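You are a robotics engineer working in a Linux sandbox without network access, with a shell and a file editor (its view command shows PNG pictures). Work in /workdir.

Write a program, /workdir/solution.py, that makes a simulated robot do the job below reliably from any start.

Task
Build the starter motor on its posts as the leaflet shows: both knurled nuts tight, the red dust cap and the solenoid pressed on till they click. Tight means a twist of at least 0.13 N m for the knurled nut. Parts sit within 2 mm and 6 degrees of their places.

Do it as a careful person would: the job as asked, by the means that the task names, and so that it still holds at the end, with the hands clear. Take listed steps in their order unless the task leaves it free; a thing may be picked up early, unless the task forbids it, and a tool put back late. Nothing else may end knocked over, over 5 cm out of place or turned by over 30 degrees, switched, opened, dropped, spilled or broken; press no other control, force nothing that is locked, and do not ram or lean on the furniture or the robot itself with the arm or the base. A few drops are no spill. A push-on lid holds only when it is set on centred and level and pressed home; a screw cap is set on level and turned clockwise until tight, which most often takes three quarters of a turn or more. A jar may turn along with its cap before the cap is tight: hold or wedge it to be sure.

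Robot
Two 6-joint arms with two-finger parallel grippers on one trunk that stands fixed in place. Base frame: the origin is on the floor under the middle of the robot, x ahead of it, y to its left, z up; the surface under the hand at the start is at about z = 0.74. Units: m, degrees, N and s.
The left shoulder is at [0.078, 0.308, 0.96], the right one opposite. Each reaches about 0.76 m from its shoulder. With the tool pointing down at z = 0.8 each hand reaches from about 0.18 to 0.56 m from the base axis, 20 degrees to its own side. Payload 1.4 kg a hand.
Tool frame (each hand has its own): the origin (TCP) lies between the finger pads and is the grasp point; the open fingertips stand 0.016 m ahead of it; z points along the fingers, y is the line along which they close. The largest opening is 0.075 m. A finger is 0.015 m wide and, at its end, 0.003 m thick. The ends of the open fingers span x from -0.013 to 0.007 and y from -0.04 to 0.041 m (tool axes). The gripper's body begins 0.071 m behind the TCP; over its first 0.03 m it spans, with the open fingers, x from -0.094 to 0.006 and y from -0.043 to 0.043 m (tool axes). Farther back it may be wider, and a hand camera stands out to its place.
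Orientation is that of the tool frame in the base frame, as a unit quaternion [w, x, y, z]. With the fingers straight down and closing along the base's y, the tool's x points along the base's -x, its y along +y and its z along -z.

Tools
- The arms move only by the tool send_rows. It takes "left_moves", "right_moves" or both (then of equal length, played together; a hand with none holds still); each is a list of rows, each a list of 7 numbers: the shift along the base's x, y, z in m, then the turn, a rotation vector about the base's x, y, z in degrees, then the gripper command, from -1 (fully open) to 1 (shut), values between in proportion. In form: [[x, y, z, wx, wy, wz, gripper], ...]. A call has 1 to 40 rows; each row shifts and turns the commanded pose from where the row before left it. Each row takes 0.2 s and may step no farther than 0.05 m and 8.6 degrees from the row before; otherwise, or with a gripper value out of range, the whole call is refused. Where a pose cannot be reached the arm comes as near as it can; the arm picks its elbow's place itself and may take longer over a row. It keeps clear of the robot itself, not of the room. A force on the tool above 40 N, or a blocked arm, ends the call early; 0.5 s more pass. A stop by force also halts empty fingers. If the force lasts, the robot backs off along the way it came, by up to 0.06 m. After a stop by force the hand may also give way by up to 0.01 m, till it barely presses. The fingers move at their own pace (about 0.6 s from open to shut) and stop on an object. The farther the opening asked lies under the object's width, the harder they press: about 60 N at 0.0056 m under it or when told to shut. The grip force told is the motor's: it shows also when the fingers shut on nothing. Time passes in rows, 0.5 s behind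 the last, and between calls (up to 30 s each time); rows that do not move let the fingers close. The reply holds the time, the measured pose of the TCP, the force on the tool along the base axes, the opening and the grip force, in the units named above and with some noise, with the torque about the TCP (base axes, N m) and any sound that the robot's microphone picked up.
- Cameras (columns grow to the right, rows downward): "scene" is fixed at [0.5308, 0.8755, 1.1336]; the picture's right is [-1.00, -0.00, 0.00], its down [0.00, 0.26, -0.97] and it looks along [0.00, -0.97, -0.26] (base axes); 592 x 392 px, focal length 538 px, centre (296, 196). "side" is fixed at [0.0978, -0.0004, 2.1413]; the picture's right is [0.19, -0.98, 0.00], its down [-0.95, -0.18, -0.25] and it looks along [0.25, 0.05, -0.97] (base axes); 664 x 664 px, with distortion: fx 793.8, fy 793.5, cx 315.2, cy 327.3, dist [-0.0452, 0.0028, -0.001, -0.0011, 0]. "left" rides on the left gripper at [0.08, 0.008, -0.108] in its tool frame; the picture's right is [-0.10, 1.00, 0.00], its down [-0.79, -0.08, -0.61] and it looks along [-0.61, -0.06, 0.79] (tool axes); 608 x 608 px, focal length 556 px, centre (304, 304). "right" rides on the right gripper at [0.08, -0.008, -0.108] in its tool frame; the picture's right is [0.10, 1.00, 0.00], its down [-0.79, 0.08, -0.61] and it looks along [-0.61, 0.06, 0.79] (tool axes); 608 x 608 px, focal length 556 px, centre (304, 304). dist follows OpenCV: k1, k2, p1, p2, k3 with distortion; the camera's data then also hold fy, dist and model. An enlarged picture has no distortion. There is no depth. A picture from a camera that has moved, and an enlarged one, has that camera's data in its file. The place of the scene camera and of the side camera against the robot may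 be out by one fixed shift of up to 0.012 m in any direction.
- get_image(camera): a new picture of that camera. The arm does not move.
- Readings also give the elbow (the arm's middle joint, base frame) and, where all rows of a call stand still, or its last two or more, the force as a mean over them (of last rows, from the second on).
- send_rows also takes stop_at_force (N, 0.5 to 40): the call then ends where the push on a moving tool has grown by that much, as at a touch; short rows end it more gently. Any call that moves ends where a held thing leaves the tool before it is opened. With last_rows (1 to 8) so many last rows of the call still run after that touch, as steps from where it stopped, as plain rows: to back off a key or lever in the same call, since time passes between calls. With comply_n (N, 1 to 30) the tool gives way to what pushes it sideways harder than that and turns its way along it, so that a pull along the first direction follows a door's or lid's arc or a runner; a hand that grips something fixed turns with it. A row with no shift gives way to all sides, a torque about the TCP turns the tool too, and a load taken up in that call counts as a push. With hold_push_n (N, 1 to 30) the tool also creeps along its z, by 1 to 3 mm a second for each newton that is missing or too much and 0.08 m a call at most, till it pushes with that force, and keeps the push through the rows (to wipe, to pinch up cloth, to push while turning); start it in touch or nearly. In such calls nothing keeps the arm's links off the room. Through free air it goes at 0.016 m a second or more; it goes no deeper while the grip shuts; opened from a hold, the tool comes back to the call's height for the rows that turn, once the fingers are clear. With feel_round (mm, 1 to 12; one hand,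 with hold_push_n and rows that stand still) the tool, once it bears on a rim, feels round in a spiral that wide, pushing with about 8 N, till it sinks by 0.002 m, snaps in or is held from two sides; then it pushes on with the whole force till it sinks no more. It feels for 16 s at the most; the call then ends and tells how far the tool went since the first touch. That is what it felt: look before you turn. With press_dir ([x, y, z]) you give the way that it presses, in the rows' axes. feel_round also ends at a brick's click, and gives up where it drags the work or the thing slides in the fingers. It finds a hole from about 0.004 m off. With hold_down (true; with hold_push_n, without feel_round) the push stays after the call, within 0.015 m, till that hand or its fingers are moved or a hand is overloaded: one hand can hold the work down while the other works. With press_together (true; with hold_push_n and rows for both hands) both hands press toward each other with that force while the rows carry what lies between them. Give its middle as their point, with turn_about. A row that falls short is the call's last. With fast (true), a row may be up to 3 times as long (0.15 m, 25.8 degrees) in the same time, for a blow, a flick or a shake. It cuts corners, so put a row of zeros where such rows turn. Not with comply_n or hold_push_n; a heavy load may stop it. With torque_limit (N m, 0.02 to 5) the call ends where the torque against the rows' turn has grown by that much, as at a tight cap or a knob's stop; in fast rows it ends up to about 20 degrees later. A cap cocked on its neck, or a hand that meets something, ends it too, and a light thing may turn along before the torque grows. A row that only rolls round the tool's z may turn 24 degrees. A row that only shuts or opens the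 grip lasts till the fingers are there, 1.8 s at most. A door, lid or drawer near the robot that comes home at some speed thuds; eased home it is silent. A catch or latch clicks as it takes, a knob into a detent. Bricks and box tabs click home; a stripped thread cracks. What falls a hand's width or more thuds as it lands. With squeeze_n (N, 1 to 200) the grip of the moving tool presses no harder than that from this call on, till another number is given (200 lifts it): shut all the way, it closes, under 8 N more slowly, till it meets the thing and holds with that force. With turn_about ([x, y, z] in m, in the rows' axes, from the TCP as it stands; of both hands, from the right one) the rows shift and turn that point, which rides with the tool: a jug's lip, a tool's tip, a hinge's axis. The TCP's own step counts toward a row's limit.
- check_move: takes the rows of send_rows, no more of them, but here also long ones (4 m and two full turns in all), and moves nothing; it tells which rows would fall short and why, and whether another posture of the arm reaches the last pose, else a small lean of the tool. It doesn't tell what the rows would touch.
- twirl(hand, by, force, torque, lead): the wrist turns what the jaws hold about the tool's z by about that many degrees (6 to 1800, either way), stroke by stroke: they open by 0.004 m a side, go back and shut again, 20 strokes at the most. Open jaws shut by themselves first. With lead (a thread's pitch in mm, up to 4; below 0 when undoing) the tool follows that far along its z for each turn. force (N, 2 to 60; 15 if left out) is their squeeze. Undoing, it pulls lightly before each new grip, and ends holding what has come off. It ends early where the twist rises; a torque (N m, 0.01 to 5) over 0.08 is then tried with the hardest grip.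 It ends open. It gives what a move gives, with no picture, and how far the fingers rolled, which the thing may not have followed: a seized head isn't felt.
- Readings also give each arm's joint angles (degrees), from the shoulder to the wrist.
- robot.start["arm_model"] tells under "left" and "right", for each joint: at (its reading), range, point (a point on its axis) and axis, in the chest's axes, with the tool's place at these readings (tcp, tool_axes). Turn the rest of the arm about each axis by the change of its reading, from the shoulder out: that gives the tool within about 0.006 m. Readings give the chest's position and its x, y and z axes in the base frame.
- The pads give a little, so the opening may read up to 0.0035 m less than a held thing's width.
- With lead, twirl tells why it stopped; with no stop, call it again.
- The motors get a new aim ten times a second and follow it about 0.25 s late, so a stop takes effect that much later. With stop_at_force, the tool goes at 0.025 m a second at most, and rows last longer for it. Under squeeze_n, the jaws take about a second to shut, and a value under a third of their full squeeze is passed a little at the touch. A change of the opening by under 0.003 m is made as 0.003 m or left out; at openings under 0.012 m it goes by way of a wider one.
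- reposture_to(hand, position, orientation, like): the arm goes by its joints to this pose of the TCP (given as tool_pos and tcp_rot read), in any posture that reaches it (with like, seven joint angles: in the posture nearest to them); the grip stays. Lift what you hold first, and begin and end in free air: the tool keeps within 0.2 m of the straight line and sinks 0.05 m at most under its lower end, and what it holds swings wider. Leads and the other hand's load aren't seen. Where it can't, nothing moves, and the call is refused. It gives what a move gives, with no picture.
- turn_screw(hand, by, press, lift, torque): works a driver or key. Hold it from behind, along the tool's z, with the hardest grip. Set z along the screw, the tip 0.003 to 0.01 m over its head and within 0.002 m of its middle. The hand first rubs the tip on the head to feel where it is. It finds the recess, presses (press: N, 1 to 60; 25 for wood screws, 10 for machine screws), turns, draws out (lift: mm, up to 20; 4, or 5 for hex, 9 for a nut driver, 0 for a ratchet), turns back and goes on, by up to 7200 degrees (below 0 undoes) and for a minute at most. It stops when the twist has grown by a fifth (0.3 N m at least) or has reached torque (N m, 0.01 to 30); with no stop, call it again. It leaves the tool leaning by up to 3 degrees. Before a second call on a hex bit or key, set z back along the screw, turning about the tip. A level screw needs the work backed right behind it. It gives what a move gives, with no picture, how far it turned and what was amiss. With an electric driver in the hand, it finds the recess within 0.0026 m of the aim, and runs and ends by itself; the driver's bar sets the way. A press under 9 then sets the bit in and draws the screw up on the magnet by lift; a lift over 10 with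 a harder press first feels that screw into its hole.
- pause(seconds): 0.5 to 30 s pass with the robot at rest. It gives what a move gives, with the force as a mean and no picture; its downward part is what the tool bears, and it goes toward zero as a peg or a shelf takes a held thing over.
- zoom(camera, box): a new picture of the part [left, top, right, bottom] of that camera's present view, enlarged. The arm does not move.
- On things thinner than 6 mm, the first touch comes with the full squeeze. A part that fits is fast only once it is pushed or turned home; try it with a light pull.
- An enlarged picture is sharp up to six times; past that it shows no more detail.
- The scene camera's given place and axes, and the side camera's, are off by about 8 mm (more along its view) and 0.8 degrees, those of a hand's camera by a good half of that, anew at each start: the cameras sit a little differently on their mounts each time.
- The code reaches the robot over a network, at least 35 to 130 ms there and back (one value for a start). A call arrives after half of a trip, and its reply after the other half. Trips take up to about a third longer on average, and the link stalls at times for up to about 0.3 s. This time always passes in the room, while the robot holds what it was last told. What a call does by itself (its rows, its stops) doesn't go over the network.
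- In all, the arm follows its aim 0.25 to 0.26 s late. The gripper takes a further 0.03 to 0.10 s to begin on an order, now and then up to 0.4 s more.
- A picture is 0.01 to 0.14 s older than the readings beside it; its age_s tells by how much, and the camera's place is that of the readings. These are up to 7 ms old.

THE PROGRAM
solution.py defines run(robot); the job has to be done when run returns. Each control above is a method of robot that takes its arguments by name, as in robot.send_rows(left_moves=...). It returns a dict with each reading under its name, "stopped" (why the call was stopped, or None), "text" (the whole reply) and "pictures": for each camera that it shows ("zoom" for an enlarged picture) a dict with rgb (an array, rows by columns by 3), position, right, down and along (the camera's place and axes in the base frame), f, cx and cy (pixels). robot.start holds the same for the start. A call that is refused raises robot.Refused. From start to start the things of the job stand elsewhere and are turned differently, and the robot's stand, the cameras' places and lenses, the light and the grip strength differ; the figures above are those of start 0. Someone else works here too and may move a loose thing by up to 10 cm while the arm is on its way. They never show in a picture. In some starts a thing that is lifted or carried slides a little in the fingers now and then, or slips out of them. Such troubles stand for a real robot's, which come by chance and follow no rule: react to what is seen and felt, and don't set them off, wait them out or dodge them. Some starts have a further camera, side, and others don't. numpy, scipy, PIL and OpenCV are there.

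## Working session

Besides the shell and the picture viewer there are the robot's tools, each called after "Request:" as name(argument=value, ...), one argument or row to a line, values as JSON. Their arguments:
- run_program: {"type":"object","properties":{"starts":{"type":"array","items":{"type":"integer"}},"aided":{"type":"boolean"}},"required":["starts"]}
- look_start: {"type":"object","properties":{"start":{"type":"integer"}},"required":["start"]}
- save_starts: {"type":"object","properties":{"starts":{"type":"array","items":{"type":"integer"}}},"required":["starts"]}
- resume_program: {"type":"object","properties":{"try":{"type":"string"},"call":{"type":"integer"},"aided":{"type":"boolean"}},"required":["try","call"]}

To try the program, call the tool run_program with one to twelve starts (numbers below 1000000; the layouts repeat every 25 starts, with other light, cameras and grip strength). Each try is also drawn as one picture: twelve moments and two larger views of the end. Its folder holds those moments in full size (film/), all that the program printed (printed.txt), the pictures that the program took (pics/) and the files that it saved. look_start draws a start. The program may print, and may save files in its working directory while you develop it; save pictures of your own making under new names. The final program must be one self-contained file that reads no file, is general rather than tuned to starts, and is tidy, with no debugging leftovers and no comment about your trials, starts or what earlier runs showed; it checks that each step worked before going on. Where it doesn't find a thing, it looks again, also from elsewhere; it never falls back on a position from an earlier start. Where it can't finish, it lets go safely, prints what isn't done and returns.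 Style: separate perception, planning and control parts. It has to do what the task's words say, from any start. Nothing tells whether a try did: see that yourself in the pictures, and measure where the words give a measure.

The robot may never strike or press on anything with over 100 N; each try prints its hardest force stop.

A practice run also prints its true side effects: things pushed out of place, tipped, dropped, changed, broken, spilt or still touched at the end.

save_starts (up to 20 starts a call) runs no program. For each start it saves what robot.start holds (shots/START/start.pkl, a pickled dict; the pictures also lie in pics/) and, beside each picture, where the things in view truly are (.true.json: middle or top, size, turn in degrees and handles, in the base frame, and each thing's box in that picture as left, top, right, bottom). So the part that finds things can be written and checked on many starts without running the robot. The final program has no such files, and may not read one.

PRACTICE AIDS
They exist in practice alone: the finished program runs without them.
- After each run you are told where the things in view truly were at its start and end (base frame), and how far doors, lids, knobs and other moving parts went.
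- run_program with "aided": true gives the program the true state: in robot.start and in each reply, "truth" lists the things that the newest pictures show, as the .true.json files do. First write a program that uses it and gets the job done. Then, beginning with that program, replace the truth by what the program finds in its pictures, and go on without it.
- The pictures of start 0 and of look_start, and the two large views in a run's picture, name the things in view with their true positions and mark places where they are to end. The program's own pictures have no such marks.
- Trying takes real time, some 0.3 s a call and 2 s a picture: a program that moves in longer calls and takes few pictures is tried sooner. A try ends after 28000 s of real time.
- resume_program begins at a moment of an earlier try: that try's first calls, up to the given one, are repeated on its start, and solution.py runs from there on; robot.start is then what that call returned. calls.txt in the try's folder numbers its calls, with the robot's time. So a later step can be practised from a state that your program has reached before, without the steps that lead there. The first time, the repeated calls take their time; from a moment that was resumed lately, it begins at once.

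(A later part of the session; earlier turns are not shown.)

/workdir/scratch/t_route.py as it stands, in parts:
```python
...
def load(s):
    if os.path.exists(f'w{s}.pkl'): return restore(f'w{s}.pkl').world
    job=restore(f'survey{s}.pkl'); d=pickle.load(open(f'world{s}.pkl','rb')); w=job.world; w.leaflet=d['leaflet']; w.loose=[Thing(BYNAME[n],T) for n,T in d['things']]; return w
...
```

```bash
cd /workdir; cat src/h_grasps.py
```

```text
from g_world import *

SPIN_STEP, PAD_LENGTH = 15, 26 * MM
TYPICAL_SQUEEZE_COST = 0.3
# A planet has to stand out so far under the fingertips to catch its pin before they meet the ring's rim.
PLANET_LEAD = 4.8 * MM


def leaning_tool(azimuth, tilt):
    """Tool axes with the fingers leaning from straight down toward a heading, closing level."""
    z = heading(azimuth) * math.sin(math.radians(tilt)) - EZ * math.cos(math.radians(tilt))
    y = heading(azimuth + 90)
    return np.column_stack([cross(y, z), y, z])


def spins(turns):
    poses = np.tile(np.eye(4), (len(turns), 1, 1))
    poses[:, :3, :3] = Rotation.from_euler("z", np.reshape(turns, (-1, 1)), degrees=True).as_matrix()
    return poses


def symmetries(kind):
    """The motions that leave a part looking the same."""
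    turns = spins(np.arange(0, 360, kind.period or SPIN_STEP))
    return np.concatenate([turns, end_for_end(kind) @ turns]) if kind.flips else turns


def spun_toward(kind, T, other):
    """Of the poses in which a part looks as it does at T, the one that is turned most like another."""
    poses = T @ spins(np.arange(0, 360, kind.period or 2))
    return poses[np.einsum("nij,ij->n", poses[:, :3, :3], other[:3, :3]).argmax()]


def end_for_end(kind):
    return pose(turn(EX, 180), EZ * kind.height)


# An aim of the tool at a hold is a row of: its turn about the part's axis, its tilt, a point of its pads (mm from their
# middle, and from their tips), and the height on the part (mm) that this point is put at.
def usual_aims(kind, hold):
    span = hold.z1 - hold.z0
    heights = np.arange(hold.z0 - 4, hold.z1 + 6, 1.5) if span < 15 else np.linspace(hold.z0 + 4, hold.z1 - 4, 6)
    turns = [a for a in hold.turns or range(0, 360, SPIN_STEP) if a < (kind.period or 1)]
    aims = list(itertools.product(turns, range(-130, 141, 10), [0], [5] + [13] * (span > 11), heights))
    if kind in (NUT, SPRING):
        aims += itertools.product([0], (-140, -130, -120, 120, 130, 140), [0], [2.5], heights)
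    if kind is PLANET:
        aims += itertools.product([0], range(-45, -9, 5), [-4.8], [0], [hold.z1 - 2.3])
    return np.array(aims, float)


def random_aims(hold, seed, count=20000):
    rng = np.random.default_rng(seed)
    turns = rng.choice(hold.turns, count) if hold.turns else rng.uniform(0, 360, count)
    return np.c_[turns, rng.uniform((-180, -4, 0.3, hold.z0 - 2), (180, 4, 9, hold.z1 + 2), (count, 4))]


def aimed_tools(hold, aims):
    """The poses of the tool, in the part's frame, for some aims at a hold."""
    turns, tilt, aside, depth, height = aims.T
    tools = np.tile(np.eye(4), (len(aims), 1, 1))
    axes = Rotation.from_rotvec(hold.skew, degrees=True) * Rotation.from_euler("ZY", np.c_[turns, 180 - tilt], degrees=True)
    tools[:, :3, :3] = axes.as_matrix()
    points = spins(turns)[:, :3, :2] @ hold.at + np.outer(height, EZ)
    tools[:, :3, 3] = (points - axes.apply(np.c_[aside, 0 * aside, 16 - depth])) * MM
    return tools


def skew_slack(hold):
    """How much farther apart the pads may bear for closing askew. A round hold is the same from all round its axis."""
    if hold.turns:
        return math.radians(np.linalg.norm(hold.skew)) * PAD_LENGTH
    return math.radians(np.linalg.norm(hold.skew[:2])) * min((hold.z1 - hold.z0) * MM, PAD_LENGTH)


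def pad_contact(hold, aims):
    """Length (mm) and middle height of the line along which the pads touch a hold, allowing for a small miss."""
    _, tilt, aside, depth, height = aims.T[..., None]
    heights, lengths = np.arange(hold.z0 + 0.25, hold.z1, 0.5), []
    sin, cos = np.sin(np.radians(tilt)), np.cos(np.radians(tilt))
    for miss in (-1.5, 1.5, 0):
        x, z = aside - miss * cos - (heights - height) * sin, 16 - depth + miss * sin - (heights - height) * cos
        front, back = (np.interp(z, FINGER_SECTIONS[::-1, 0], FINGER_SECTIONS[::-1, k]) for k in (1, 2))
        touching = (np.abs(z) < 16) & (x < front) & (x > np.maximum(back, -12))
        lengths.append(0.5 * touching.sum(1))
    return np.min(lengths, 0), touching @ heights / np.maximum(touching.sum(1), 1)


# A way to hold a part: the tool's pose in the part's frame, its cost, the width and the height at which the pads bear,
# the tool's tilt, whether only the corners of the fingers hold, and how much narrower the grip may turn out.
Grip = namedtuple("Grip", "tool cost width contact tilt shallow slack", defaults=(0.0,))


def least_contact(kind, hold):
    return min(1.2 if kind is PLANET else 3.5 if kind.grams > 12 else 2.5, hold.z1 - hold.z0 - 0.8)


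def grips_at(kind, hold, aims, least):
    """The grips for those of some aims at a hold that give a least length (mm) of contact."""
    length, height = pad_contact(hold, aims)
    tools, width = aimed_tools(hold, aims), hold.width * MM + skew_slack(hold)
    part = Obstacles([(kind.shape, np.eye(4))])

    def clear(rows, *misses):
        for miss in misses:
            if rows.any():
                rows[rows] = part.clearance(raised(tools[rows], EZ * miss * MM), width + 2 * MM, width + 4 * MM, enough=MM) > 0.3 * MM
        return rows

    good = clear(length >= least, 0)
    forgiving = clear(good.copy(), -1.2, 1.2)
    _, tilt, _, depth, _ = aims.T
    cost = (1 + kind.grams / 140) * (2 / np.maximum(length, 1) - 0.08) + 0.15 * (depth < 10) + 0.5 * ~forgiving
    cost += 0.4 * bool(hold.at[1] and not hold.turns) + 0.03 * np.linalg.norm(hold.skew)
    return [Grip(tools[k], cost[k], width, height[k] * MM, tilt[k], depth[k] == 0, skew_slack(hold)) for k in np.flatnonzero(good)]


class Grips:
    """Some grips on a kind of part, as arrays. Each makes a group with those that differ only by the part's symmetry."""

    def __init__(self, kind, grips, taken=False):
        motions, self.taken = symmetries(kind), taken
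        self.listed, self.groups, self.group = grips, len(grips), np.repeat(np.arange(len(grips)), len(motions))
        tools, self.cost, self.width, self.contact, self.tilt, self.shallow, slack = (np.array(column)[self.group] for column in zip(*grips))
        self.tools, self.shut = np.tile(motions, (len(grips), 1, 1)) @ tools, self.width - slack


@functools.lru_cache(2)
def grips_of(kind):
    return Grips(kind, [grip for hold in kind.holds for grip in grips_at(kind, hold, usual_aims(kind, hold), least_contact(kind, hold))])


class Load(Thing):
    """A part in a hand: its pose in the tool frame, and the grip that it was taken with."""

    def __init__(self, kind, T, grip):
        super().__init__(kind, T)
        self.grip, self.width = grip, grip.width

    def grips(self):
        """The grip as it is now."""
        return Grips(self.kind, [self.grip._replace(tool=inv(self.T), cost=0.0)], taken=True)


def raised(tools, by):
    tools = np.array(tools)
    tools[..., :3, 3] += by
    return tools


def raised_along(tool, shifts):
    return raised(np.tile(tool, (len(shifts), 1, 1)), shifts)


def comes_from_above(tools):
    return (np.abs(tools[:, 2, 1]) < 0.55) & (tools[:, 2, 2] < 0.2)


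def reach_cost(hand, tools):
    """How awkward tool poses are for an arm; infinite where it can't take them."""
    q, margin = solve_joints(hand, tools)
    cost = 2.0 / np.maximum(margin, 1) + 0.3 * (np.abs(q[:, 4] - 90) / 60) ** 2 + 0.1 * (q[:, 5] / 100) ** 2
    cost += (np.maximum(55 - q[:, 2], 0) / 16) ** 2
    room = trunk_gap(hand, tools)
    return np.where((margin > 4.5) & (room > 3 * MM), cost + 0.5 * (room < 18 * MM), np.inf)


# How the hand comes to a part or leaves it: the grip used, how far above the pose the part is let go, the opening,
# the straight way of the open hand into free air, and that of the hand with the part once it has lifted it free.
Access = namedtuple("Access", "cost index lift opening way carry")


def headroom(others, shape, T):
    """How far a part has to rise from a pose to come free of any holder that it is in, and of all else close round it."""
    points = others.points.reshape(-1, 3)
    level = points * [1, 1, 0] + EZ * apply(T, shape.middle)[2]
    around = shape.hull_distance(apply(inv(T), level)) < 3 * MM
    return max(points[around, 2].max(initial=0) - apply(T, shape.skin)[:, 2].min() + 5 * MM, 10 * MM)


class Setting:
    """A part, and all that is in the way of a hand that moves it."""

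    def __init__(self, world, thing):
        self.world, self.thing, self.others = world, thing, world.obstacles(without=thing)


class Site:
    """A pose of a part, and what each grip costs there. The costs are guesses until they have been checked.

    At a tight site, as on the motor, the hand keeps only a little distance from other things."""

    def __init__(self, setting, T, step=None, grips=None, tight=False):
        self.setting, self.world, self.thing, self.others = setting, setting.world, setting.thing, setting.others
        self.T, self.up, self.step, self.grips = T, T[2, :3], step, grips or grips_of(self.thing.kind)
        self.headroom = (step.gates[0].height - step.seat[2] + 12) * MM if step else headroom(self.others, self.thing.kind.shape, T)
        self.lifts = np.unique(np.linspace(0, step.slide if step else 0, 8).round()) * MM
        if self.thing.kind is PLANET and step:
            self.lifts = self.lifts[-1:]
        self.tight = tight or self.world.on_motor(apply(T, self.thing.kind.shape.middle))
        self.least, self.margins = (0.7 * MM, (2.0, 4.0)) if self.tight else (2.5 * MM, (5.0, 9.0))
        self.checked, self.costs = {}, {hand: self.guess(hand) for hand in HANDS}

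    def tools(self, rows):
        return self.T @ self.grips.tools[rows]

    def guess(self, hand):
        tools, kind = self.T @ self.grips.tools, self.thing.kind
        cost = np.full(len(tools), np.inf)
        least, most = self.step.tilts if self.step else ANY_TILT
        rows = np.flatnonzero(comes_from_above(tools) & (self.grips.tilt >= least) & (self.grips.tilt <= most))
        if self.step and kind is PLANET:
            rows = rows[self.grips.shallow[rows]]
            rows = rows[transformed(self.grips.tools[rows], gripper_points(self.grips.width[rows]))[..., 2].min(1) > PLANET_LEAD]
        cost[rows] = reach_cost(hand, tools[rows]) * (1 + self.grips.shallow[rows])
        if self.step and kind is PLANET:
            cost += 0.06 * np.maximum(-15 - self.grips.tilt, 0)
        if not self.step and not self.grips.taken:
            rows = np.flatnonzero(np.isfinite(cost) & self.grips.shallow)
            cost[rows[~self.can_touch_down(tools[rows])]] = np.inf
        rows = np.flatnonzero(np.isfinite(cost))
        cost[rows] += 0.5 * reach_cost(hand, raised(tools[rows], EZ * self.headroom))
        above_ground = ground_clearance(self.world, tools[rows], self.grips.width[rows] + 2 * self.margins[0] * MM)
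        cost[rows] += np.where(above_ground > 1.4 * MM, 2 * MM / np.maximum(above_ground, MM) - 0.05, np.inf)
        cost += 1.2 * self.world.failures_near(hand, tools)
        moment = 0.12 * kind.grams * np.abs(self.grips.contact - kind.height / 2) * math.hypot(*self.T[:2, 2])
        return cost + 1.5 * np.abs(tools[:, 2, 1]) + moment + moment ** 3 + TYPICAL_SQUEEZE_COST

    def can_touch_down(self, tools):
        """Whether the fingertips can be set on the ground round a part that lies flat, with nothing else touching."""
        world, middle = self.world, apply(self.T, self.thing.kind.shape.middle)
        level = world.ground(middle)
        if abs(self.T[2, 2]) < 0.99 or middle[2] - level > 8 * MM or not len(tools):
            return np.zeros(len(tools), bool)
        points = transformed(tools, gripper_points(np.full(len(tools), 30 * MM)))
        sink = points[..., 2].min(1) - level
        heights = points[..., 2] - sink[:, None]
        free = (heights > world.ground(points, 7 * MM) - 0.1 * MM) & ((heights > level + MM) | (world.ground(points, -3 * MM) >= level))
        return free.all(1) & (self.others.clearance(raised(tools, -np.outer(sink, EZ)), 16 * MM, 30 * MM, enough=3 * MM) > 2 * MM)

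    def best_of_groups(self, hand):
        return self.costs[hand].reshape(self.grips.groups, -1).min(1)

    def check(self, hand, group):
        """The best access with a grip of a group, or None where checking it has made it dearer."""
        rows = np.flatnonzero((self.grips.group == group) & np.isfinite(self.costs[hand]))
        rows = rows[np.argsort(self.costs[hand][rows])]
        if (hand, rows[0]) in self.checked:
            return self.checked[hand, rows[0]]
        cramped = self.others.wrist_clearance(hand, self.tools(rows)) < 2 * MM
        if cramped.any():
            self.costs[hand][rows[cramped]] = np.inf
            return None
        rows = np.array([k for k in rows[:8] if (hand, k) not in self.checked])
        widths, shut = self.grips.width[rows], self.grips.shut[rows]
        least, margins = self.least, self.margins
        best = {}
        for lift, margin in itertools.product(self.lifts[::-1], margins):
            live = np.array([(lift, margin) == (self.lifts[-1], margins[0]) or k in best for k in rows])
            openings = np.minimum(widths[live] + 2 * margin * MM, FULL_OPENING)
            room = self.others.clearance(raised(self.tools(rows[live]), EZ * lift), shut[live], openings, enough=8 * MM)
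            for k, opening, space in zip(rows[live], openings, room):
                cost = least / max(space, 1e-4) * 1.5 + 1.2 * lift / max(self.lifts[-1], 15 * MM) + 0.1 * (margin == margins[0])
                if space > least and (k not in best or cost < best[k][0]):
                    best[k] = cost, lift, opening
        for k in rows:
            crowding, *ways = self.ways_out(hand, k, *best[k][1:]) if k in best else [np.inf]
            self.costs[hand][k] += crowding + best.get(k, [0])[0] - TYPICAL_SQUEEZE_COST
            self.checked[hand, k] = Access(self.costs[hand][k], k, *best[k][1:], *ways) if crowding < np.inf else None
        return None

    def ways_out(self, hand, index, lift, opening):
        """The cost of the ways into free air, and these ways: that of the open hand, and that of the hand with the part."""
        tool, width, shape = self.tools(index), self.grips.width[index], self.thing.kind.shape
        crowding, way = way_out(hand, raised(tool, EZ * lift), opening, [self.others, Obstacles([(shape, self.T)])])
        rising = raised_along(tool, np.outer(np.linspace(lift, self.headroom, 6)[1:], EZ))
        if way is None or self.others.clearance(rising, self.grips.shut[index], width, enough=2 * MM).min() < 0.8 * MM:
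            return np.inf, None, None
        more, carry = way_out(hand, rising[-1], width, [self.others], (shape, inv(self.grips.tools[index])))
        return crowding + more, way, carry


def way_out(hand, tool, opening, obstacles, load=None):
    """The cost of the best straight way that takes a hand into free air (up, back along its fingers, or aslant), and that
    way. The farther the hand is on it, the more room it should have from the first of the obstacles."""
    closing, back = tool[:3, 1], -tool[:3, 2]
    lengths = np.array([4, 10, 18, 28, 40, 55, 70, 85, 100, 120, 140, 160]) * MM
    aside, wanted, best = unit(cross(closing, EZ)), np.minimum(0.7 * MM + 0.1 * lengths, 7 * MM), (np.inf, None)
    for direction in [unit(EZ - closing[2] * closing), back, unit(back + EZ)] + [unit(EZ + k * aside) for k in (1, -1)]:
        tools = raised_along(tool, np.outer(lengths, direction))
        rooms = [some.clearance(tools, opening, opening, load) for some in obstacles]
        room = np.min([obstacles[0].wrist_clearance(hand, tools), *rooms], 0)
        good = np.minimum.accumulate(room) > (2.5 if load else 0.7) * MM
        good &= np.minimum.accumulate(solve_joints(hand, tools)[1]) > 3
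        good &= (np.minimum.accumulate(room[::-1])[::-1] > 11 * MM) & (lengths > 25 * MM)
        if good.any():
            cost = 0.6 * max((wanted / rooms[0])[:good.argmax() + 1].max() - 1, 0)
            best = (cost, direction * lengths[good.argmax()]) if cost < best[0] - 0.2 else best
        if best[0] < 0.2:
            break
    return best


def within_reach(site, tools):
    """Which of some tool poses, in the frame of a part, either hand can take where the part lies."""
    tools = site.T @ tools
    rows = np.flatnonzero(comes_from_above(tools))
    return rows[np.isfinite(np.minimum(*(reach_cost(hand, tools[rows]) for hand in HANDS)))]


def has_room(site, tools, width, slack=0.0):
    """Whether an open hand has room at each of some tool poses, in the frame of a part."""
    tools, opening = site.T @ tools, width + slack + 2 * site.margins[0] * MM
    free = ground_clearance(site.world, tools, opening) > 1.4 * MM
    if free.any():
        free[free] = site.others.clearance(tools[free], width, opening, enough=3 * MM) > site.least
    return free


def end_grips(site, count=12000):
    """Grips on the two ends of a short, round part that lies on its side."""
    kind = site.thing.kind
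    if kind not in (NUT, PLANET, CAP, SPRING, PINION) or abs(site.T[2, 2]) > 0.5:
        return []
    face = min(hold.width for hold in kind.holds) / 2 * MM
    turns, beyond, aside = np.random.default_rng(0).uniform((0, -face, -face - 5 * MM), (360, face, face + 5 * MM), (count, 3)).T
    overlap = 0.8 * face - np.hypot(np.maximum(np.abs(aside) - 5.4 * MM, 0), np.maximum(-beyond, 0))
    across = pose(np.column_stack([EY, EZ, EX]), EZ * kind.height / 2 - EX * 16 * MM)
    tools = spins(turns) @ raised_along(across, np.c_[beyond, aside, 0 * aside])
    rows = within_reach(site, tools)
    rows = rows[(overlap[rows] > 3 * MM) & has_room(site, tools[rows], kind.height)]
    costs = 0.8 + (np.abs(aside) - beyond) / face / 2
    return [Grip(tools[k], costs[k], kind.height, kind.height / 2, 90, False) for k in rows[np.argsort(costs[rows])][:40]]


def spare_grips(site, skews=(0,) * 8):
    """Grips for a loose part that is hard to get at: those of very many, drawn at random, that fit where it lies.

    They may be askew about the vertical by some angles. Then the part turns into line, or is held by its corners."""
    kind, fitting = site.thing.kind, end_grips(site)
    for hold, (seed, skew) in itertools.product(kind.holds, enumerate(skews)):
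        hold = hold._replace(skew=site.up * skew)
        aims, least = random_aims(hold, seed), least_contact(kind, hold) * (0.6 if site.tight and kind.grams < 12 else 1)
        tools = aimed_tools(hold, aims)
        rows = within_reach(site, tools)[:3000]
        rows = rows[pad_contact(hold, aims[rows])[0] >= least][:1500]
        rows = rows[has_room(site, tools[rows], hold.width * MM, skew_slack(hold))][:25]
        fitting += grips_at(kind, hold, aims[rows], least) if len(rows) else []
    return fitting and Grips(kind, fitting)


class InHand:
    """The start of a route for a part that a hand holds already."""

    def __init__(self, world, hand, load):
        self.setting, self.hand, self.grips, self.up = Setting(world, load), hand, load.grips(), -load.T[2, :3]

    def best_of_groups(self, hand):
        return np.array([0.0 if hand == self.hand else np.inf])

    def check(self, hand, group):
        return True


Transfer = namedtuple("Transfer", "cost hand source target take give")


def transfer_costs(source, target):
    style = source.grips.cost.reshape(source.grips.groups, -1)[:, 0]
    return np.array([style + source.best_of_groups(hand) + target.best_of_groups(hand) for hand in HANDS])


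def best_transfer(source, target, at_most=np.inf):
    """The cheapest way to carry a part from one site to another in one grip."""
    while True:
        costs = transfer_costs(source, target)
        side, group = np.unravel_index(costs.argmin(), costs.shape)
        if not costs[side, group] < at_most:
            return None
        give = target.check(HANDS[side], group)
        take = give and source.check(HANDS[side], group)
        if take:
            return Transfer(costs[side, group], HANDS[side], source, target, take, give)
```

```bash
cd /workdir/runs/050_start89; ls pics | grep png | tr '\n' ' ' | cut -c1-600; echo; cat pics/$(ls pics | grep json | tail -1); python3 - <<'E'
import json,glob,numpy as np
calls=[l.split() for l in open('calls.txt')]
pc=[c for c in calls if c[3] in('get_image','zoom')]
fs=[f for f in sorted(glob.glob('pics/*.json')) if '/000_' not in f]
print(len(pc),len(fs))
out=[]
for c,f in zip(pc,fs):
    j=json.load(open(f))
    if c[3]!='zoom': continue
    from PIL import Image
    w,h=Image.open(f[:-5]+'.png').size
    p=np.array(j['position']); d=np.array(j['along'])+np.array(j['right'])*(w/2-j['cx'])/j['f']+np.array(j['down'])*(h/2-j['cy'])/j['f']
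    x=p+d*(0.755-p[2])/d[2]
    out.append('%s t%s %s'%(f[5:8],c[1],(x[:2]*1000).round().astype(int)))
print('; '.join(out))
E
```

```text
000_left.png 000_right.png 000_scene.png 000_side.png 003_left.png 006_left.png 008_left.png 012_right.png 015_right.png 017_right.png 020_right.png 022_right.png 025_right.png 029_left.png 031_left.png 034_left.png 036_left.png 039_left.png 041_left.png 045_right.png 048_right.png 052_left.png 054_left.png 058_zoom.png 061_zoom.png 063_zoom.png 065_zoom.png 067_zoom.png 070_zoom.png 072_zoom.png 074_zoom.png 078_left.png 080_left.png 083_left.png 086_zoom.png 090_zoom.png 092_zoom.png 096_zoom.png 099_zoom.png 102_zoom.png 107_zoom.png 114_left.png 115_zoom.png 117_left.png 119_left.png 121_l

{"position": [0.383, -0.0153, 1.0131], "right": [-0.8248, 0.5568, -0.0984], "down": [0.3676, 0.6602, 0.6549], "along": [0.4296, 0.504, -0.7493], "f": 2225.1, "cx": 329.2, "cy": 778.0, "age_s": 0.032}211 211
058 t116.5 [ 623 -139]; 061 t119.0 [277 -95]; 063 t120.7 [282 -13]; 065 t123.4 [635 -80]; 067 t125.1 [ 628 -153]; 070 t129.6 [265 -90]; 072 t131.3 [263  -4]; 074 t135.0 [626 -73]; 086 t168.0 [ 270 -103]; 090 t174.9 [424  30]; 092 t179.8 [412   4]; 096 t187.1 [265 -88]; 099 t193.3 [424  31]; 102 t196.6 [443  11]; 107 t217.8 [748 127]; 115 t231.5 [453  43]; 126 t247.7 [751  23]; 142 t269.4 [849 -82]; 156 t298.3 [469  80]; 159 t300.1 [469  80]; 168 t307.2 [467  80]; 173 t322.7 [538  72]; 195 t359.8 [423 317]; 207 t379.0 [427 164]; 215 t384.9 [427 164]; 220 t388.2 [427 165]; 224 t390.5 [426 144]; 228 t393.1 [427 163]; 231 t401.4 [633 280]; 248 t430.9 [353 -97]; 265 t474.7 [431 240]; 269 t477.4 [431 240]; 287 t500.7 [433 290]; 296 t516.2 [454  43]; 322 t563.6 [ 623 -136]; 325 t566.1 [ 623 -146]; 328 t579.9 [666 266]; 330 t582.0 [668 272]; 335 t595.9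 [453  43]; 360 t638.8 [665 229]; 362 t640.7 [665 223]; 365 t652.9 [ 625 -138]; 367 t655.6 [ 629 -153]; 372 t668.9 [454  44]; 423 t773.7 [460  69]; 430 t779.7 [460  69]; 438 t787.2 [471  58]; 442 t813.5 [ 415 -119]; 458 t835.4 [522 230]; 463 t839.9 [522 231]; 466 t841.4 [515 220]; 471 t845.0 [515 220]; 474 t848.6 [447 100]; 475 t848.7 [515 220]; 482 t891.4 [454  44]; 491 t913.7 [270   8]; 509 t940.9 [469 275]; 512 t943.3 [470 276]; 516 t945.8 [466 261]; 523 t951.9 [466 261]; 528 t955.7 [466 262]; 531 t957.2 [466 262]; 534 t960.7 [415 137]; 535 t960.8 [465 261]; 542 t1002.9 [460  29]; 545 t1010.0 [421 142]; 548 t1023.9 [481 -18]; 551 t1036.6 [456 106]; 556 t1046.0 [453  44]; 564 t1089.5 [367  70]; 567 t1098.8 [407 141]; 571 t1108.0 [418 -11]; 574 t1116.8 [374 168]; 579 t1129.0 [454  44]; 587 t1142.2 [409  87]; 589 t1145.5 [407  88]; 591 t1150.8 [419  45]; 593 t1153.5 [420  44]; 598 t1191.2 [453  44]; 608 t1236.2 [453  44]; 617 t1276.0 [479  31]; 620 t1283.7 [426 135]; 623 t1292.5 [439  23]; 626 t1300.0 [422 143]; 630 t1309.8 [453  44]; 644 t1333.3 [411  90]; 646 t1336.2 [406  88]; 651 t1352.6 [454  44]; 659 t1379.5 [488  89]
```

```bash
cd /workdir; cat src/mm_scout.py src/l_survey.py
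```

```text
from m_mover import *

CEILING = Shape([box(-300, 450, -500, 500, 100, 130, "black")])


class Scout:
    """Looks over the table from above: to calibrate the arms, and to find parts."""

    def __init__(self, job):
        self.rig, self.sight, self.mover, self.world = job.rig, job.sight, job.mover, job.world
        self.calibration, self.views, self.hand, self.table = job.calibration, [], HANDS[1], None
        self.chance = np.random.default_rng(0)

    def look_at(self, point, radius=0.0, steep=0.85):
        """Adds a view of a point, enlarged to a radius if one is given, from a side from which none has seen it yet."""
        earlier = [unit(point - view.eye) for view in self.views if view.shows(view.project(point), 60)]

        def preference(lines):
            length = np.linalg.norm(lines, axis=1)
            lines = lines / length[:, None]
            repeats = sum(np.exp(-np.square(lines - line).sum(1) / 0.2) for line in earlier)
            return 3 * np.abs(lines[:, 2] + steep) + 8 * np.abs(length - 0.38) + repeats * (1.5 if radius else 0.4)

        hands = sorted(HANDS, key=lambda hand: -SIDE[hand] * point[1] - 0.05 * (hand == self.hand))
        return any(self.go_and_look(hand, point, (0.34, 0.38, 0.42, 0.47), preference, radius) for hand in hands)

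    def go_and_look(self, hand, point, distances, preference, radius=0.0):
        """Takes a picture of a point, keeping the hands above whatever may stand on the table unseen."""
        self.world.unseen = [(CEILING, self.world.bench)]
        try:
            self.mover.park(other(hand))
            if not self.mover.look_from(hand, point[None], distances, preference, self.world.motor()):
                return False
        except Lost:
            raise
        except Stuck:
            return False
        finally:
            self.world.unseen = []
        self.hand = hand
        self.views.append(self.sight.picture(hand, point if radius else None, radius))
        return True

    def tour(self, area, count):
        """Adds views of an area, each of the stretch that has been seen the least. Yields them as they are taken."""
        xs, ys = np.meshgrid(*(np.arange(a, b, 0.02) for a, b in area.T), indexing="ij")
        cells = np.dstack([xs, ys, 0 * xs + self.world.board_top])
        tried = np.zeros(xs.shape)
        for _ in range(count):
            seen = sum(coverage(view, cells, self.world.motor()) for view in self.views) + tried
            wants = cv2.GaussianBlur(0.35 ** seen, (0, 0), 3.5, borderType=cv2.BORDER_CONSTANT)
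            wants *= (1 + 0.5 * (ys * SIDE[self.hand] > 0)) * self.chance.uniform(0.9, 1.1, xs.shape)
            point = cells.reshape(-1, 3)[wants.argmax()]
            tried += 0.5 * (np.linalg.norm(cells - point, axis=2) < 0.1)
            if self.look_at(point):
                yield self.views[-1]

    def calibrate(self, scene):
        """Learns where the hands truly are against the bench, from views of the housing and the board."""
        sight, calibration = self.sight, self.calibration
        calibration.guess_bench(housing_from_afar(scene).T)
        self.world.bench = calibration.bench()
        for hand in HANDS:
            sight.learn_fingers(hand, sight.lenses[hand])
        for hand in HANDS:
            views, found = [], 0
            for azimuth, elevation in ((-10, 55), (-60, 70), (-35, 40), (10, 70), (-70, 50), (-30, 60)):
                wanted = 0.3 * (heading(azimuth * SIDE[hand]) * math.cos(math.radians(elevation)) - EZ * math.sin(math.radians(elevation)))
                if found < 3 and self.go_and_look(hand, apply(self.world.bench, [0, -0.015, 0.07]), (0.3, 0.34),
                                                  lambda lines: np.linalg.norm(lines - wanted, axis=1) * 15):
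                    views.append(self.views[-1])
                    sight.learn_fingers(hand, views[-1])
                    found += sight.learn_housing(views[-1])
                    self.world.bench = calibration.bench()
            if found < 2:
                raise Stuck("the housing can't be made out")
            sight.balances[hand] = balance_of(views)
            for view in views:
                view.balance = sight.balances[hand]
                sight.learn_board(view)

    def survey(self, kinds):
        """Looks over the whole table, calibrating on as it goes, and finds the leaflet and some kinds of parts."""
        world, sight = self.world, self.sight
        for view in self.tour(world.board + np.array([(-0.25, -0.44), (0.3, 0.44)]), 13):
            sight.learn_housing(view)
            sight.learn_board(view)
            world.bench = self.calibration.bench()
        for view in self.views:
            sight.place(view)
        world.leaflet, self.table = find_leaflet(self.views, world), find_table(self.views, world)
        self.find(kinds, self.table)

    def find(self, kinds, area):
        """Finds some kinds of parts in an area, with more views where they are missing or in doubt. Returns those not found."""
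        world, known = self.world, list(self.world.loose)
        for sure, breadth in ((0.62, 1), (0.48, 2), (0, 2)):
            kinds, hunches = find_things(world, kinds, self.views, area, breadth)
            doubtful = [thing for thing in world.loose if thing not in known and sure and not is_certain(thing, sure, self.views, world)]
            note("found", missing=[kind.name for kind in kinds], doubtful=[(thing.kind.name, round(thing.score, 2)) for thing in doubtful])
            if kinds and sure:
                list(self.tour(area, 3))
            for thing in 2 * (doubtful + hunches) if sure else ():
                self.look_at(thing.middle, thing.kind.shape.radius + 30 * MM, 0.7)
            for thing in doubtful:
                world.loose.remove(thing)
                kinds.append(thing.kind)
            known = list(world.loose)
        self.views = []
        return kinds

    def check_board(self):
        """Looks at the motor, which shows it if the board has slid with the parts that stand on it."""
        point = apply(self.world.bench, HOUSING.middle)
        if self.look_at(point):
            self.sight.motor_views([self.hand], point)

    def search(self, kind, near):
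        """Looks for a lost part, and for others that have been moved: first near a point if one is given, then all over the table."""
        self.mover.park_both()
        self.check_board()
        missing = [kind]
        areas = [] if near is None else [(np.clip(near[:2] + [[-0.14], [0.14]], *self.table), 3)]
        for area, count in areas + [(self.table, 10)]:
            list(self.tour(area - [[0.04, 0], [0, 0]], count))
            for thing in displaced_things(self.world, self.views, area):
                self.world.loose.remove(thing)
                missing.append(thing.kind)
            missing = self.find(missing, area)
            if not missing:
                return
        self.world.doubted = []
        raise Stuck(f"the {missing[0].name} can't be found")
from k_sight import *

CELL = 2.5 * MM
LEAST_CREDIT, CLEAR_CREDIT = 0.3, 0.52
# Parts are looked for in this order. Those of one tier may look alike, and compete for what is seen.
TIERS = ([FRAME], [ARMATURE, CAP], [SOLENOID, RING, BRUSH_PLATE], [BRACKET, COVER, PINION], [CARRIER, PLUNGER, FORK],
         [NUT, PLANET, SPRING])
KEY_PAINTS = {kind: kind.shape.paints[:1] for kind in KINDS} | {ARMATURE: ["copper"], PINION: ["brass", "dark"], SOLENOID: ["brass", "black"]}
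# Parts that look much the same when they are turned end for end about a point at some height of their axis.
TURNING_HEIGHTS = {kind: kind.height / 2 for kind in (NUT, CAP, RING)} | {PINION: 24.25 * MM}


def board_from_afar(view):
    """The middle of the board as a fixed camera shows it."""
    xs, ys = np.meshgrid(np.arange(0.1, 0.8, 0.004), np.arange(-0.45, 0.5, 0.004), indexing="ij")
    points = np.dstack([xs, ys, 0 * xs + TABLE_HEIGHT + BOARD_THICKNESS])
    pixels = view.project(points).astype(np.float32)
    top = cv2.remap(view.rgb, pixels[..., 0], pixels[..., 1], cv2.INTER_LINEAR).astype(float) + 10
    blue = ((top[..., 2] / top[..., 0] > 1.25) & (top[..., 1] > 55)).astype(np.float32)
    cover = cv2.GaussianBlur(cv2.blur(blue, (137, 75), borderType=cv2.BORDER_CONSTANT), (0, 0), 3)
    return points.reshape(-1, 3)[cover.argmax()]


def housing_from_afar(view):
    starts, near = [], board_from_afar(view)
    for yaw in range(0, 360, 10):
        T = pose(turn(EZ, yaw), near)
        merit, shift = slide_search(HOUSING, T, view, 70, grain=1.5, most=200)
        starts.append((merit, slid(T, view, shift, apply(T, HOUSING.middle))))
    starts.sort(key=lambda start: -start[0])
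    return max((fit_pose(HOUSING, T, [view], stiffness(40, (1, 1, 8)), slack=5) for _, T in starts[:4]),
               key=lambda fit: fit.score)


def coverage(view, points, bodies):
    """How well a view shows what is at some points, from 0 to 1."""
    shown = cv2.erode(open_map(view, bodies), np.ones((25, 25), np.uint8), borderValue=0)
    return look_up(shown, view, points) * np.minimum(0.45 / np.linalg.norm(points - view.eye, axis=-1), 1) ** 2


def find_table(views, world):
    """The corners of the stretch of the table on which parts can lie: from its near edge to the leaflet's foot."""
    xs, ys = np.meshgrid(np.arange(0.05, 0.85, CELL), np.arange(-0.55, 0.55, 4 * CELL), indexing="ij")
    points = np.dstack([xs, ys, 0 * xs + world.board_top - BOARD_THICKNESS])
    shown = [look_up(open_map(view, []), view, points) for view in views]
    ground = sum(free * look_up(paint_map(view, paint), view, points) for view, free in zip(views, shown) for paint in ("board", "wood"))
    edge = xs[((ground - 0.3 * sum(shown)) / (sum(shown) + 0.1)).sum(1).cumsum().argmin(), 0]
    return np.array([(min(edge, world.board[0] - BOARD_HALF[0]) - 0.01, world.board[1] - 0.49), world.board + (0.3, 0.49)])


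def find_leaflet(views, world):
    """The pose of the leaflet, which leans on its stand behind the board."""
    foot = pose(world.bench[:3, :3], [*world.board, world.board_top - BOARD_THICKNESS])
    shifts = np.array(list(itertools.product(np.arange(0.15, 0.36, 0.007), np.arange(-0.15, 0.15, 0.007), [0])))
    a, b, _, d = LEAFLET.solids[0].top
    across, up = (grid.ravel() for grid in np.meshgrid(np.linspace(-0.14, 1.14, 20), np.linspace(-0.15, 0.9, 12)))
    points = apply(foot, a + np.outer(across, b - a) + np.outer(up, d - a) + shifts[:, None])
    signs = np.where((across > 0) & (across < 1) & (up > 0), 1, -1)
    votes = sum(look_up(open_map(view, world.motor()), view, points)
                * (look_up(cv2.dilate(paint_map(view, "white"), np.ones((5, 5), np.uint8)), view, points) - 0.5) @ signs for view in views)
    start = shifted(foot, foot[:3, :3] @ shifts[votes.argmax()])
    return fit_pose(LEAFLET, start, views, stiffness((10, 10, 1), (0.2, 1.5, 3)), world.motor(), 8, np.zeros(3)).T


class Evidence:
    """How far some views agree that each cell of a space above the table holds the key paint of a kind."""

    def __init__(self, kind, views, masks, area, table):
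        self.corner = np.r_[area[0], table - 3 * CELL]
        self.size = np.r_[(area[1] - area[0]) / CELL, (2 * kind.shape.radius + BOARD_THICKNESS) / CELL + 6].astype(int)
        sums = np.zeros((*self.size[::-1], 2), np.float32)
        for view, mask in zip(views, masks):
            image = np.max([paint_map(view, paint) for paint in KEY_PAINTS[kind]], 0)
            image = cv2.blur(np.dstack([np.minimum(image, mask), mask]), (2, 2), anchor=(0, 0))
            lens = np.array([[view.f, 0, view.centre[0] - SHRINK], [0, view.f, view.centre[1] - SHRINK], [0, 0, SHRINK]])
            projection = lens @ inv(view.camera)[:3] @ pose(np.eye(3) * CELL, self.corner)
            for k, layer in enumerate(sums):
                layer += cv2.warpPerspective(image, np.c_[projection[:, :2], projection[:, 2:] @ [k, 1]], tuple(self.size[:2].tolist()),
                                             flags=cv2.WARP_INVERSE_MAP | cv2.INTER_NEAREST)
        self.cells = np.ascontiguousarray((sums[..., 0] / (sums[..., 1] + 100)).T)

    def at(self, middles, offsets):
        """For each of some middles the mean evidence at some offsets from it."""
        cells = ((middles[:, None] - self.corner + offsets) / CELL + 0.5).astype(np.int32)
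        return self.cells.take(np.ravel_multi_index(cells.T, self.size, mode="clip")).mean(0)

    def spots(self, world, reach):
        """Places on the table within some reach of which there is something, but for those behind the leaflet's foot."""
        found = cv2.dilate((self.cells[:, :, 3:].max(2) > 0.45).astype(np.uint8), np.ones((2 * int(reach / CELL) + 1,) * 2, np.uint8))
        spots = np.argwhere(found) * CELL + self.corner[:2]
        x, y, _ = apply(inv(world.leaflet), np.c_[spots, spots[:, 0]]).T
        return spots[(x < 0) | (np.abs(y) > 0.215)]


def attitudes(kind):
    """The ways in which a part can rest on level ground, but for turns that hardly show."""
    turns = range(0, kind.period, 15) if kind in (FORK, BRACKET, BRUSH_PLATE) else [0]
    ways = [turn(EZ, a) @ turn(EY, tilt) for tilt in ([0] if kind.flips else [0, 180]) for a in turns]
    if kind.lying_tilt:
        ways += [turn(EZ, a) @ turn(EY, kind.lying_tilt) for a in range(0, 180 if kind.flips else 360, 10 if kind.height > 50 * MM else 20)]
    return ways


def rest_heights(world, shape, R, spots):
    """The height of a shape's middle when it is let down, turned by R, on the table, and on the board at some spots."""
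    axes = world.bench[:3, :3]
    points = (shape.skin - shape.middle) @ R.T @ axes
    points = points[np.argsort(points[:, 2])]
    points = points[points[:, 2] < points[0, 2] + BOARD_THICKNESS + 3 * MM]
    points = points[np.sort(np.unique(np.floor(points[:, :2] / (4 * MM)) @ [1, 999], return_index=True)[1])]
    local = (spots - world.board) @ axes[:2, :2]
    over = np.ones((len(spots), len(points)), bool)
    for k in (0, 1):
        places, rows = np.unique(np.round(local[:, k] / MM), return_inverse=True)
        over &= (np.abs(places[:, None] * MM + points[:, k]) < BOARD_HALF[k] - MM)[rows]
    return world.board_top - BOARD_THICKNESS - points[0, 2], over.any(1) * (world.board_top - points[over.argmax(1), 2])


def resting_places(world, kind, spots):
    """Attitudes of a part, each with the places of its middle at which it could rest so: level, or off the board's edge."""
    local = (spots - world.board) @ world.bench[:2, :2]
    for R in attitudes(kind):
        table, board = rest_heights(world, kind.shape, R, spots)
        yield R, np.c_[spots, np.maximum(table, board)][world.on_board(spots, 5 * MM) | (board < table + 4 * MM)]
        for axis, side in itertools.product((0, 1), (-1, 1)):
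            outward, beyond = world.bench[:3, axis] * side, local[:, axis] * side - BOARD_HALF[axis]
            within = kind.shape.radius if kind is CARRIER else 4 * MM
            near = spots[(beyond > -within) & (beyond < kind.shape.radius) & (np.abs(local[:, 1 - axis]) < BOARD_HALF[1 - axis] + 10 * MM)]
            if len(near) and (R[2, 2] > 0.9 and kind.stands or R[2, 2] < -0.9 and not kind.period or abs(R[:, 2] @ outward) > 0.3):
                for leaning in (turn(cross(EZ, outward), tilt) @ R for tilt in (13, 20, 28, 38)):
                    table, board = rest_heights(world, kind.shape, leaning, near)
                    yield leaning, np.c_[near, np.maximum(table, board)][np.abs(board - table + MM) < 3 * MM]


@functools.lru_cache(256)
def telling_points(kind, up):
    """Points, from its middle, at which a part shows its key paint when a direction of it is up, and points round those."""
    shape = Shape([solid for solid in kind.shape.solids if getattr(solid, "paint", None) in KEY_PAINTS[kind]])
    inside, outside = shape.bulk(), shape.bulk(3.0, 6.0)
    if KEY_PAINTS[kind][0] in ("steel", "copper", "brown"):
        inside = shape.bulk(-2.0, 0.0, 600)
        inside = inside[np.isinf(kind.shape.cast(shape.middle + up, inside + np.array(up) * 3 * MM)[0])]
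        outside = outside[np.argsort(np.linalg.norm(outside[:, None] - inside, axis=2).min(1))[:100]]
    return [np.random.default_rng(0).permutation(points)[:40] - kind.shape.middle for points in (inside, outside)]


def likely_places(world, kind, evidence, count, breadth):
    """Yields the places where a part would fill the evidence best, each with the ways in which it could lie there.

    A way is an attitude, places for the part's middle, and how well it would fill the evidence at each."""
    shape, ways = kind.shape, []
    for R, middles in resting_places(world, kind, evidence.spots(world, shape.radius / 3)):
        inside, outside = (points @ R.T for points in telling_points(kind, tuple(R[2].round())))
        for some, least in ((3, 0.12), (9, 0.25)):
            middles = middles[evidence.at(middles, inside[:some]) > least]
        if len(middles):
            ways.append((R, middles, evidence.at(middles, inside) - 0.85 * evidence.at(middles, outside)))
    for _ in range(count if ways else 0):
        _, middles, merits = max(ways, key=lambda way: way[2].max())
        middle, best, here = middles[merits.argmax()], merits.max(), []
        if best < 0.06:
            return
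        for R, middles, merits in ways:
            distances = np.linalg.norm(middles - middle, axis=1)
            near = (distances < 0.4 * breadth * shape.radius + 4 * MM) & (merits > 0.4 * best - 0.05)
            if near.any():
                here.append((R, middles[near], merits[near]))
            merits[distances < 0.8 * shape.radius] = -1
        yield sorted(here, key=lambda way: -way[2].max() - 0.1 * (way[0][2, 2] > 0.999))[:30 * breadth ** 2]


def way_poses(shape, R, middles):
    poses = np.tile(pose(R), (len(middles), 1, 1))
    poses[:, :3, 3] = middles - R @ shape.middle
    return poses


def likeliest_ways(shape, ways, views, occluders, count=5):
    """Those poses among some ways of lying whose edges some views bear out best, and how well they do."""
    starts = []
    for R, middles, merits in ways:
        poses = way_poses(shape, R, middles)
        edges = [seen_edges(shape, poses[merits.argmax()], view, occluders, 80) for view in views]
        borne = sum(pose_merits(shape, poses, view, some, 1.6) for view, some in zip(views, edges))
        merits = borne / (sum(len(some[0]) for some in edges) + 20) + 0.25 * merits
        starts.append((merits.max(), poses[merits.argmax()]))
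    starts.sort(key=lambda start: -start[0])
    return starts[0][0], [T for _, T in starts[:count] + [start for start in starts[count:] if start[1][2, 2] > 0.999][:2]]


def best_views(shape, T, views, masks, count=3):
    """Those views that show the most of a shape, from different sides."""
    points, middle = apply(T, shape.bulk(count=50)), apply(T, shape.middle)
    shares = np.array([look_up(mask, view, points).mean() for view, mask in zip(views, masks)])
    merits = shares ** 2 / np.sqrt([view.pixel_size(middle) for view in views])
    lines = np.array([unit(view.eye - middle) for view in views])
    chosen = []
    while len(chosen) < count and shares[merits.argmax()] > 0.3 and merits.max() > 0:
        chosen.append(merits.argmax())
        merits *= np.clip(0.5 + np.linalg.norm(lines - lines[chosen[-1]], axis=1), 0, 1)
        merits[chosen[-1]] = 0
    return [views[k] for k in chosen]


def other_ways(kind, T):
    """Poses that differ from one only in ways that hardly show: turned about the axis, or end for end."""
    turns = spins(wrap(np.arange(0, kind.period, 12), kind.period)) if kind.period and kind is not FORK else np.eye(4)[None]
    if kind in TURNING_HEIGHTS:
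        turns = np.concatenate([turns, pose(turn(EX, 180), EZ * 2 * TURNING_HEIGHTS[kind]) @ turns])
    return T @ turns


def refined(kind, T, views, occluders, prior):
    """The best fit of a part among the ways in which it may lie where it was found. The way given wins a close call."""
    if kind is FRAME:
        return fit_part(kind, T, views, prior, occluders, 1.5)
    given, *others = other_ways(kind, T)
    if len(others) > 3:
        others.sort(key=lambda T: -support(kind, fit_pose(kind.shape, T, views, prior, occluders, 0.3, most=250), views, occluders))
    fits = [fit_pose(kind.shape, T, views, prior, occluders, 1.5) for T in [given, *others[:3]]]
    return max(fits, key=lambda fit: support(kind, fit, views, occluders) * (1.03 if fit is fits[0] else 1))


def painted(kind, fit, views, occluders):
    shares = [paint_share(kind, T, [view], occluders) for view, T in zip(views, fit.seen_at)]
    return np.average(shares, weights=fit.counts + 1e-6)


def support(kind, fit, views, occluders):
    """How much speaks for one fit of a part against others. Parts seldom lie upside down."""
    return (fit.score - 0.25) * math.sqrt(fit.count) * painted(kind, fit, views, occluders) * (1 - 0.06 * (fit.T[2, 2] < -0.7))


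def credit_for(kind, fit, views, occluders):
    """How well both the edges and the colours of some views bear out a part at a fitted pose."""
    return fit.score * min(painted(kind, fit, views, occluders) / 0.7, 1) * min(fit.count / 60, 1)


def grounded(world, kind, T):
    """A fitted pose made level and set on the ground, where it is nearly so."""
    middle, axis = apply(T, kind.shape.middle), T[:3, 2]
    tilt = min((0, kind.lying_tilt, 180), key=lambda tilt: abs(tilt - angle_between(axis, EZ)))
    if abs(tilt - angle_between(axis, EZ)) < 3 + 0.04 / kind.shape.radius:
        T = turned_about(T, aligning(axis, turn(EZ, yaw_of(axis)) @ turn(EY, tilt)[:, 2]), middle)
    drop = middle[2] - np.maximum(*rest_heights(world, kind.shape, T[:3, :3], middle[None, :2]))[0]
    return shifted(T, -EZ * drop * (abs(drop) < 4 * MM))


def pierces_leaflet(world, shape, T):
    foot, _, _, head = LEAFLET.solids[0].top
    x, y, z = (apply(inv(world.leaflet) @ T, shape.skin) - foot * [1, 0, 1]).T
    return ((x - z * head[0] / head[2] > 5 * MM) & (np.abs(y) < abs(foot[1]) - 5 * MM)).any()


def shows_paints(kind, poses, views, occluders):
    return any(least_paint_share(kind, T, views, occluders) > 0.15 for T in poses)


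def candidates(world, kind, count, views, masks, area, breadth):
    """The likeliest things of a kind that some views show in an area, each with its credit as its score.

    A breadth of 2 tries many more places and ways of lying than one of 1."""
    evidence = Evidence(kind, views, masks, area, world.board_top - BOARD_THICKNESS)
    shape, occluders, prior, places, things = kind.shape, world.bodies(), stiffness((4, 4, 1), (6, 6, 15)), [], []
    for ways in likely_places(world, kind, evidence, 4 * (count + 5 * breadth), breadth):
        poses = [way_poses(shape, R, middles)[merits.argmax()] for R, middles, merits in ways[:4]]
        near = best_views(shape, poses[0], views, masks)
        if near and (breadth > 1 or shows_paints(kind, poses, near, occluders)):
            merit, starts = likeliest_ways(shape, ways, near, occluders)
            if shows_paints(kind, poses + starts, near, occluders):
                places.append((merit, starts, near))
        if len(places) == count + 5 * breadth:
            break
    for _, starts, near in sorted(places, key=lambda place: -place[0])[:count + 2 * breadth]:
        if sum(thing.score > 0.62 for thing in things) < count + (kind in TIERS[-1]):
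            fit = max((fit_pose(shape, T, near, prior, occluders, 2.5, most=200) for T in starts),
                      key=lambda fit: support(kind, fit, near, occluders))
            if credit_for(kind, fit, near, occluders) > 0.7 * LEAST_CREDIT and not pierces_leaflet(world, shape, fit.T):
                fit = refined(kind, fit.T, near, occluders, prior)
                things.append(Thing(kind, grounded(world, kind, fit.T), credit_for(kind, fit, near, occluders)))
            note("candidate", kind=kind.name, credit=round(credit_for(kind, fit, near, occluders), 2), at=apply(fit.T, kind.shape.middle) / MM, fit=fit)
    return things


def is_certain(thing, sure, views, world):
    """Whether a part that has been found needs no closer look."""
    if thing.kind is FRAME:
        occluders = world.bodies(without=thing)
        if not label_turn(fit_pose(FRAME.shape, thing.T, views, stiffness(1, 1), occluders, 1.0), views, occluders)[2]:
            return False
    return thing.score > sure + 0.15 * (thing.T[2, 2] < -0.5 and not thing.kind.flips)


def displaced_things(world, views, area):
    """The loose parts of an area that some views show not to be in their places any more."""
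    masks, things = [open_map(view, world.motor()) for view in views], []
    for thing in world.loose:
        kind, occluders = thing.kind, world.bodies(without=thing)
        near = best_views(kind.shape, thing.T, views, masks)
        if near and (area[0] < thing.middle[:2]).all() and (thing.middle[:2] < area[1]).all():
            fit = fit_pose(kind.shape, thing.T, near, stiffness((3, 3, 1), 3), occluders, 2.5, most=200)
            note("still there?", kind=kind.name, credit=round(credit_for(kind, fit, near, occluders), 2), fit=fit)
            if fit.count > 80 and credit_for(kind, fit, near, occluders) < 0.25:
                things.append(thing)
    return things


def overlap(a, b):
    """The larger share of either of two bodies that lies within the other's hull."""
    return max((p[0].hull_distance(apply(inv(p[1]) @ q[1], q[0].bulk(count=50))) < 0).mean() for p, q in ((a, b), (b, a)))


def find_things(world, wanted, views, area, breadth):
    """Adds to the world those of some kinds of things that the views show in an area.

    Returns the kinds not found, and for each of them the likeliest thing that was turned down, if there is one."""
    wanted, hunches = list(wanted), {}
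    for tier in TIERS:
        known = [body for body in world.bodies() if body[0] is not LEAFLET]
        masks = [open_map(view, known) for view in views] if set(tier) & set(wanted) else None
        found = [thing for kind in tier if kind in wanted
                 for thing in candidates(world, kind, wanted.count(kind), views, masks, area, breadth)]
        for thing in sorted(found, key=lambda thing: -thing.score):
            if thing.kind in wanted and all(overlap(thing.body, rival.body) < 0.25 for rival in world.loose):
                if thing.score > (CLEAR_CREDIT if world.is_doubted(thing) else LEAST_CREDIT):
                    wanted.remove(thing.kind)
                    world.loose.append(thing)
                else:
                    hunches.setdefault(thing.kind, thing)
    return wanted, [thing for kind, thing in hunches.items() if kind in wanted]
```

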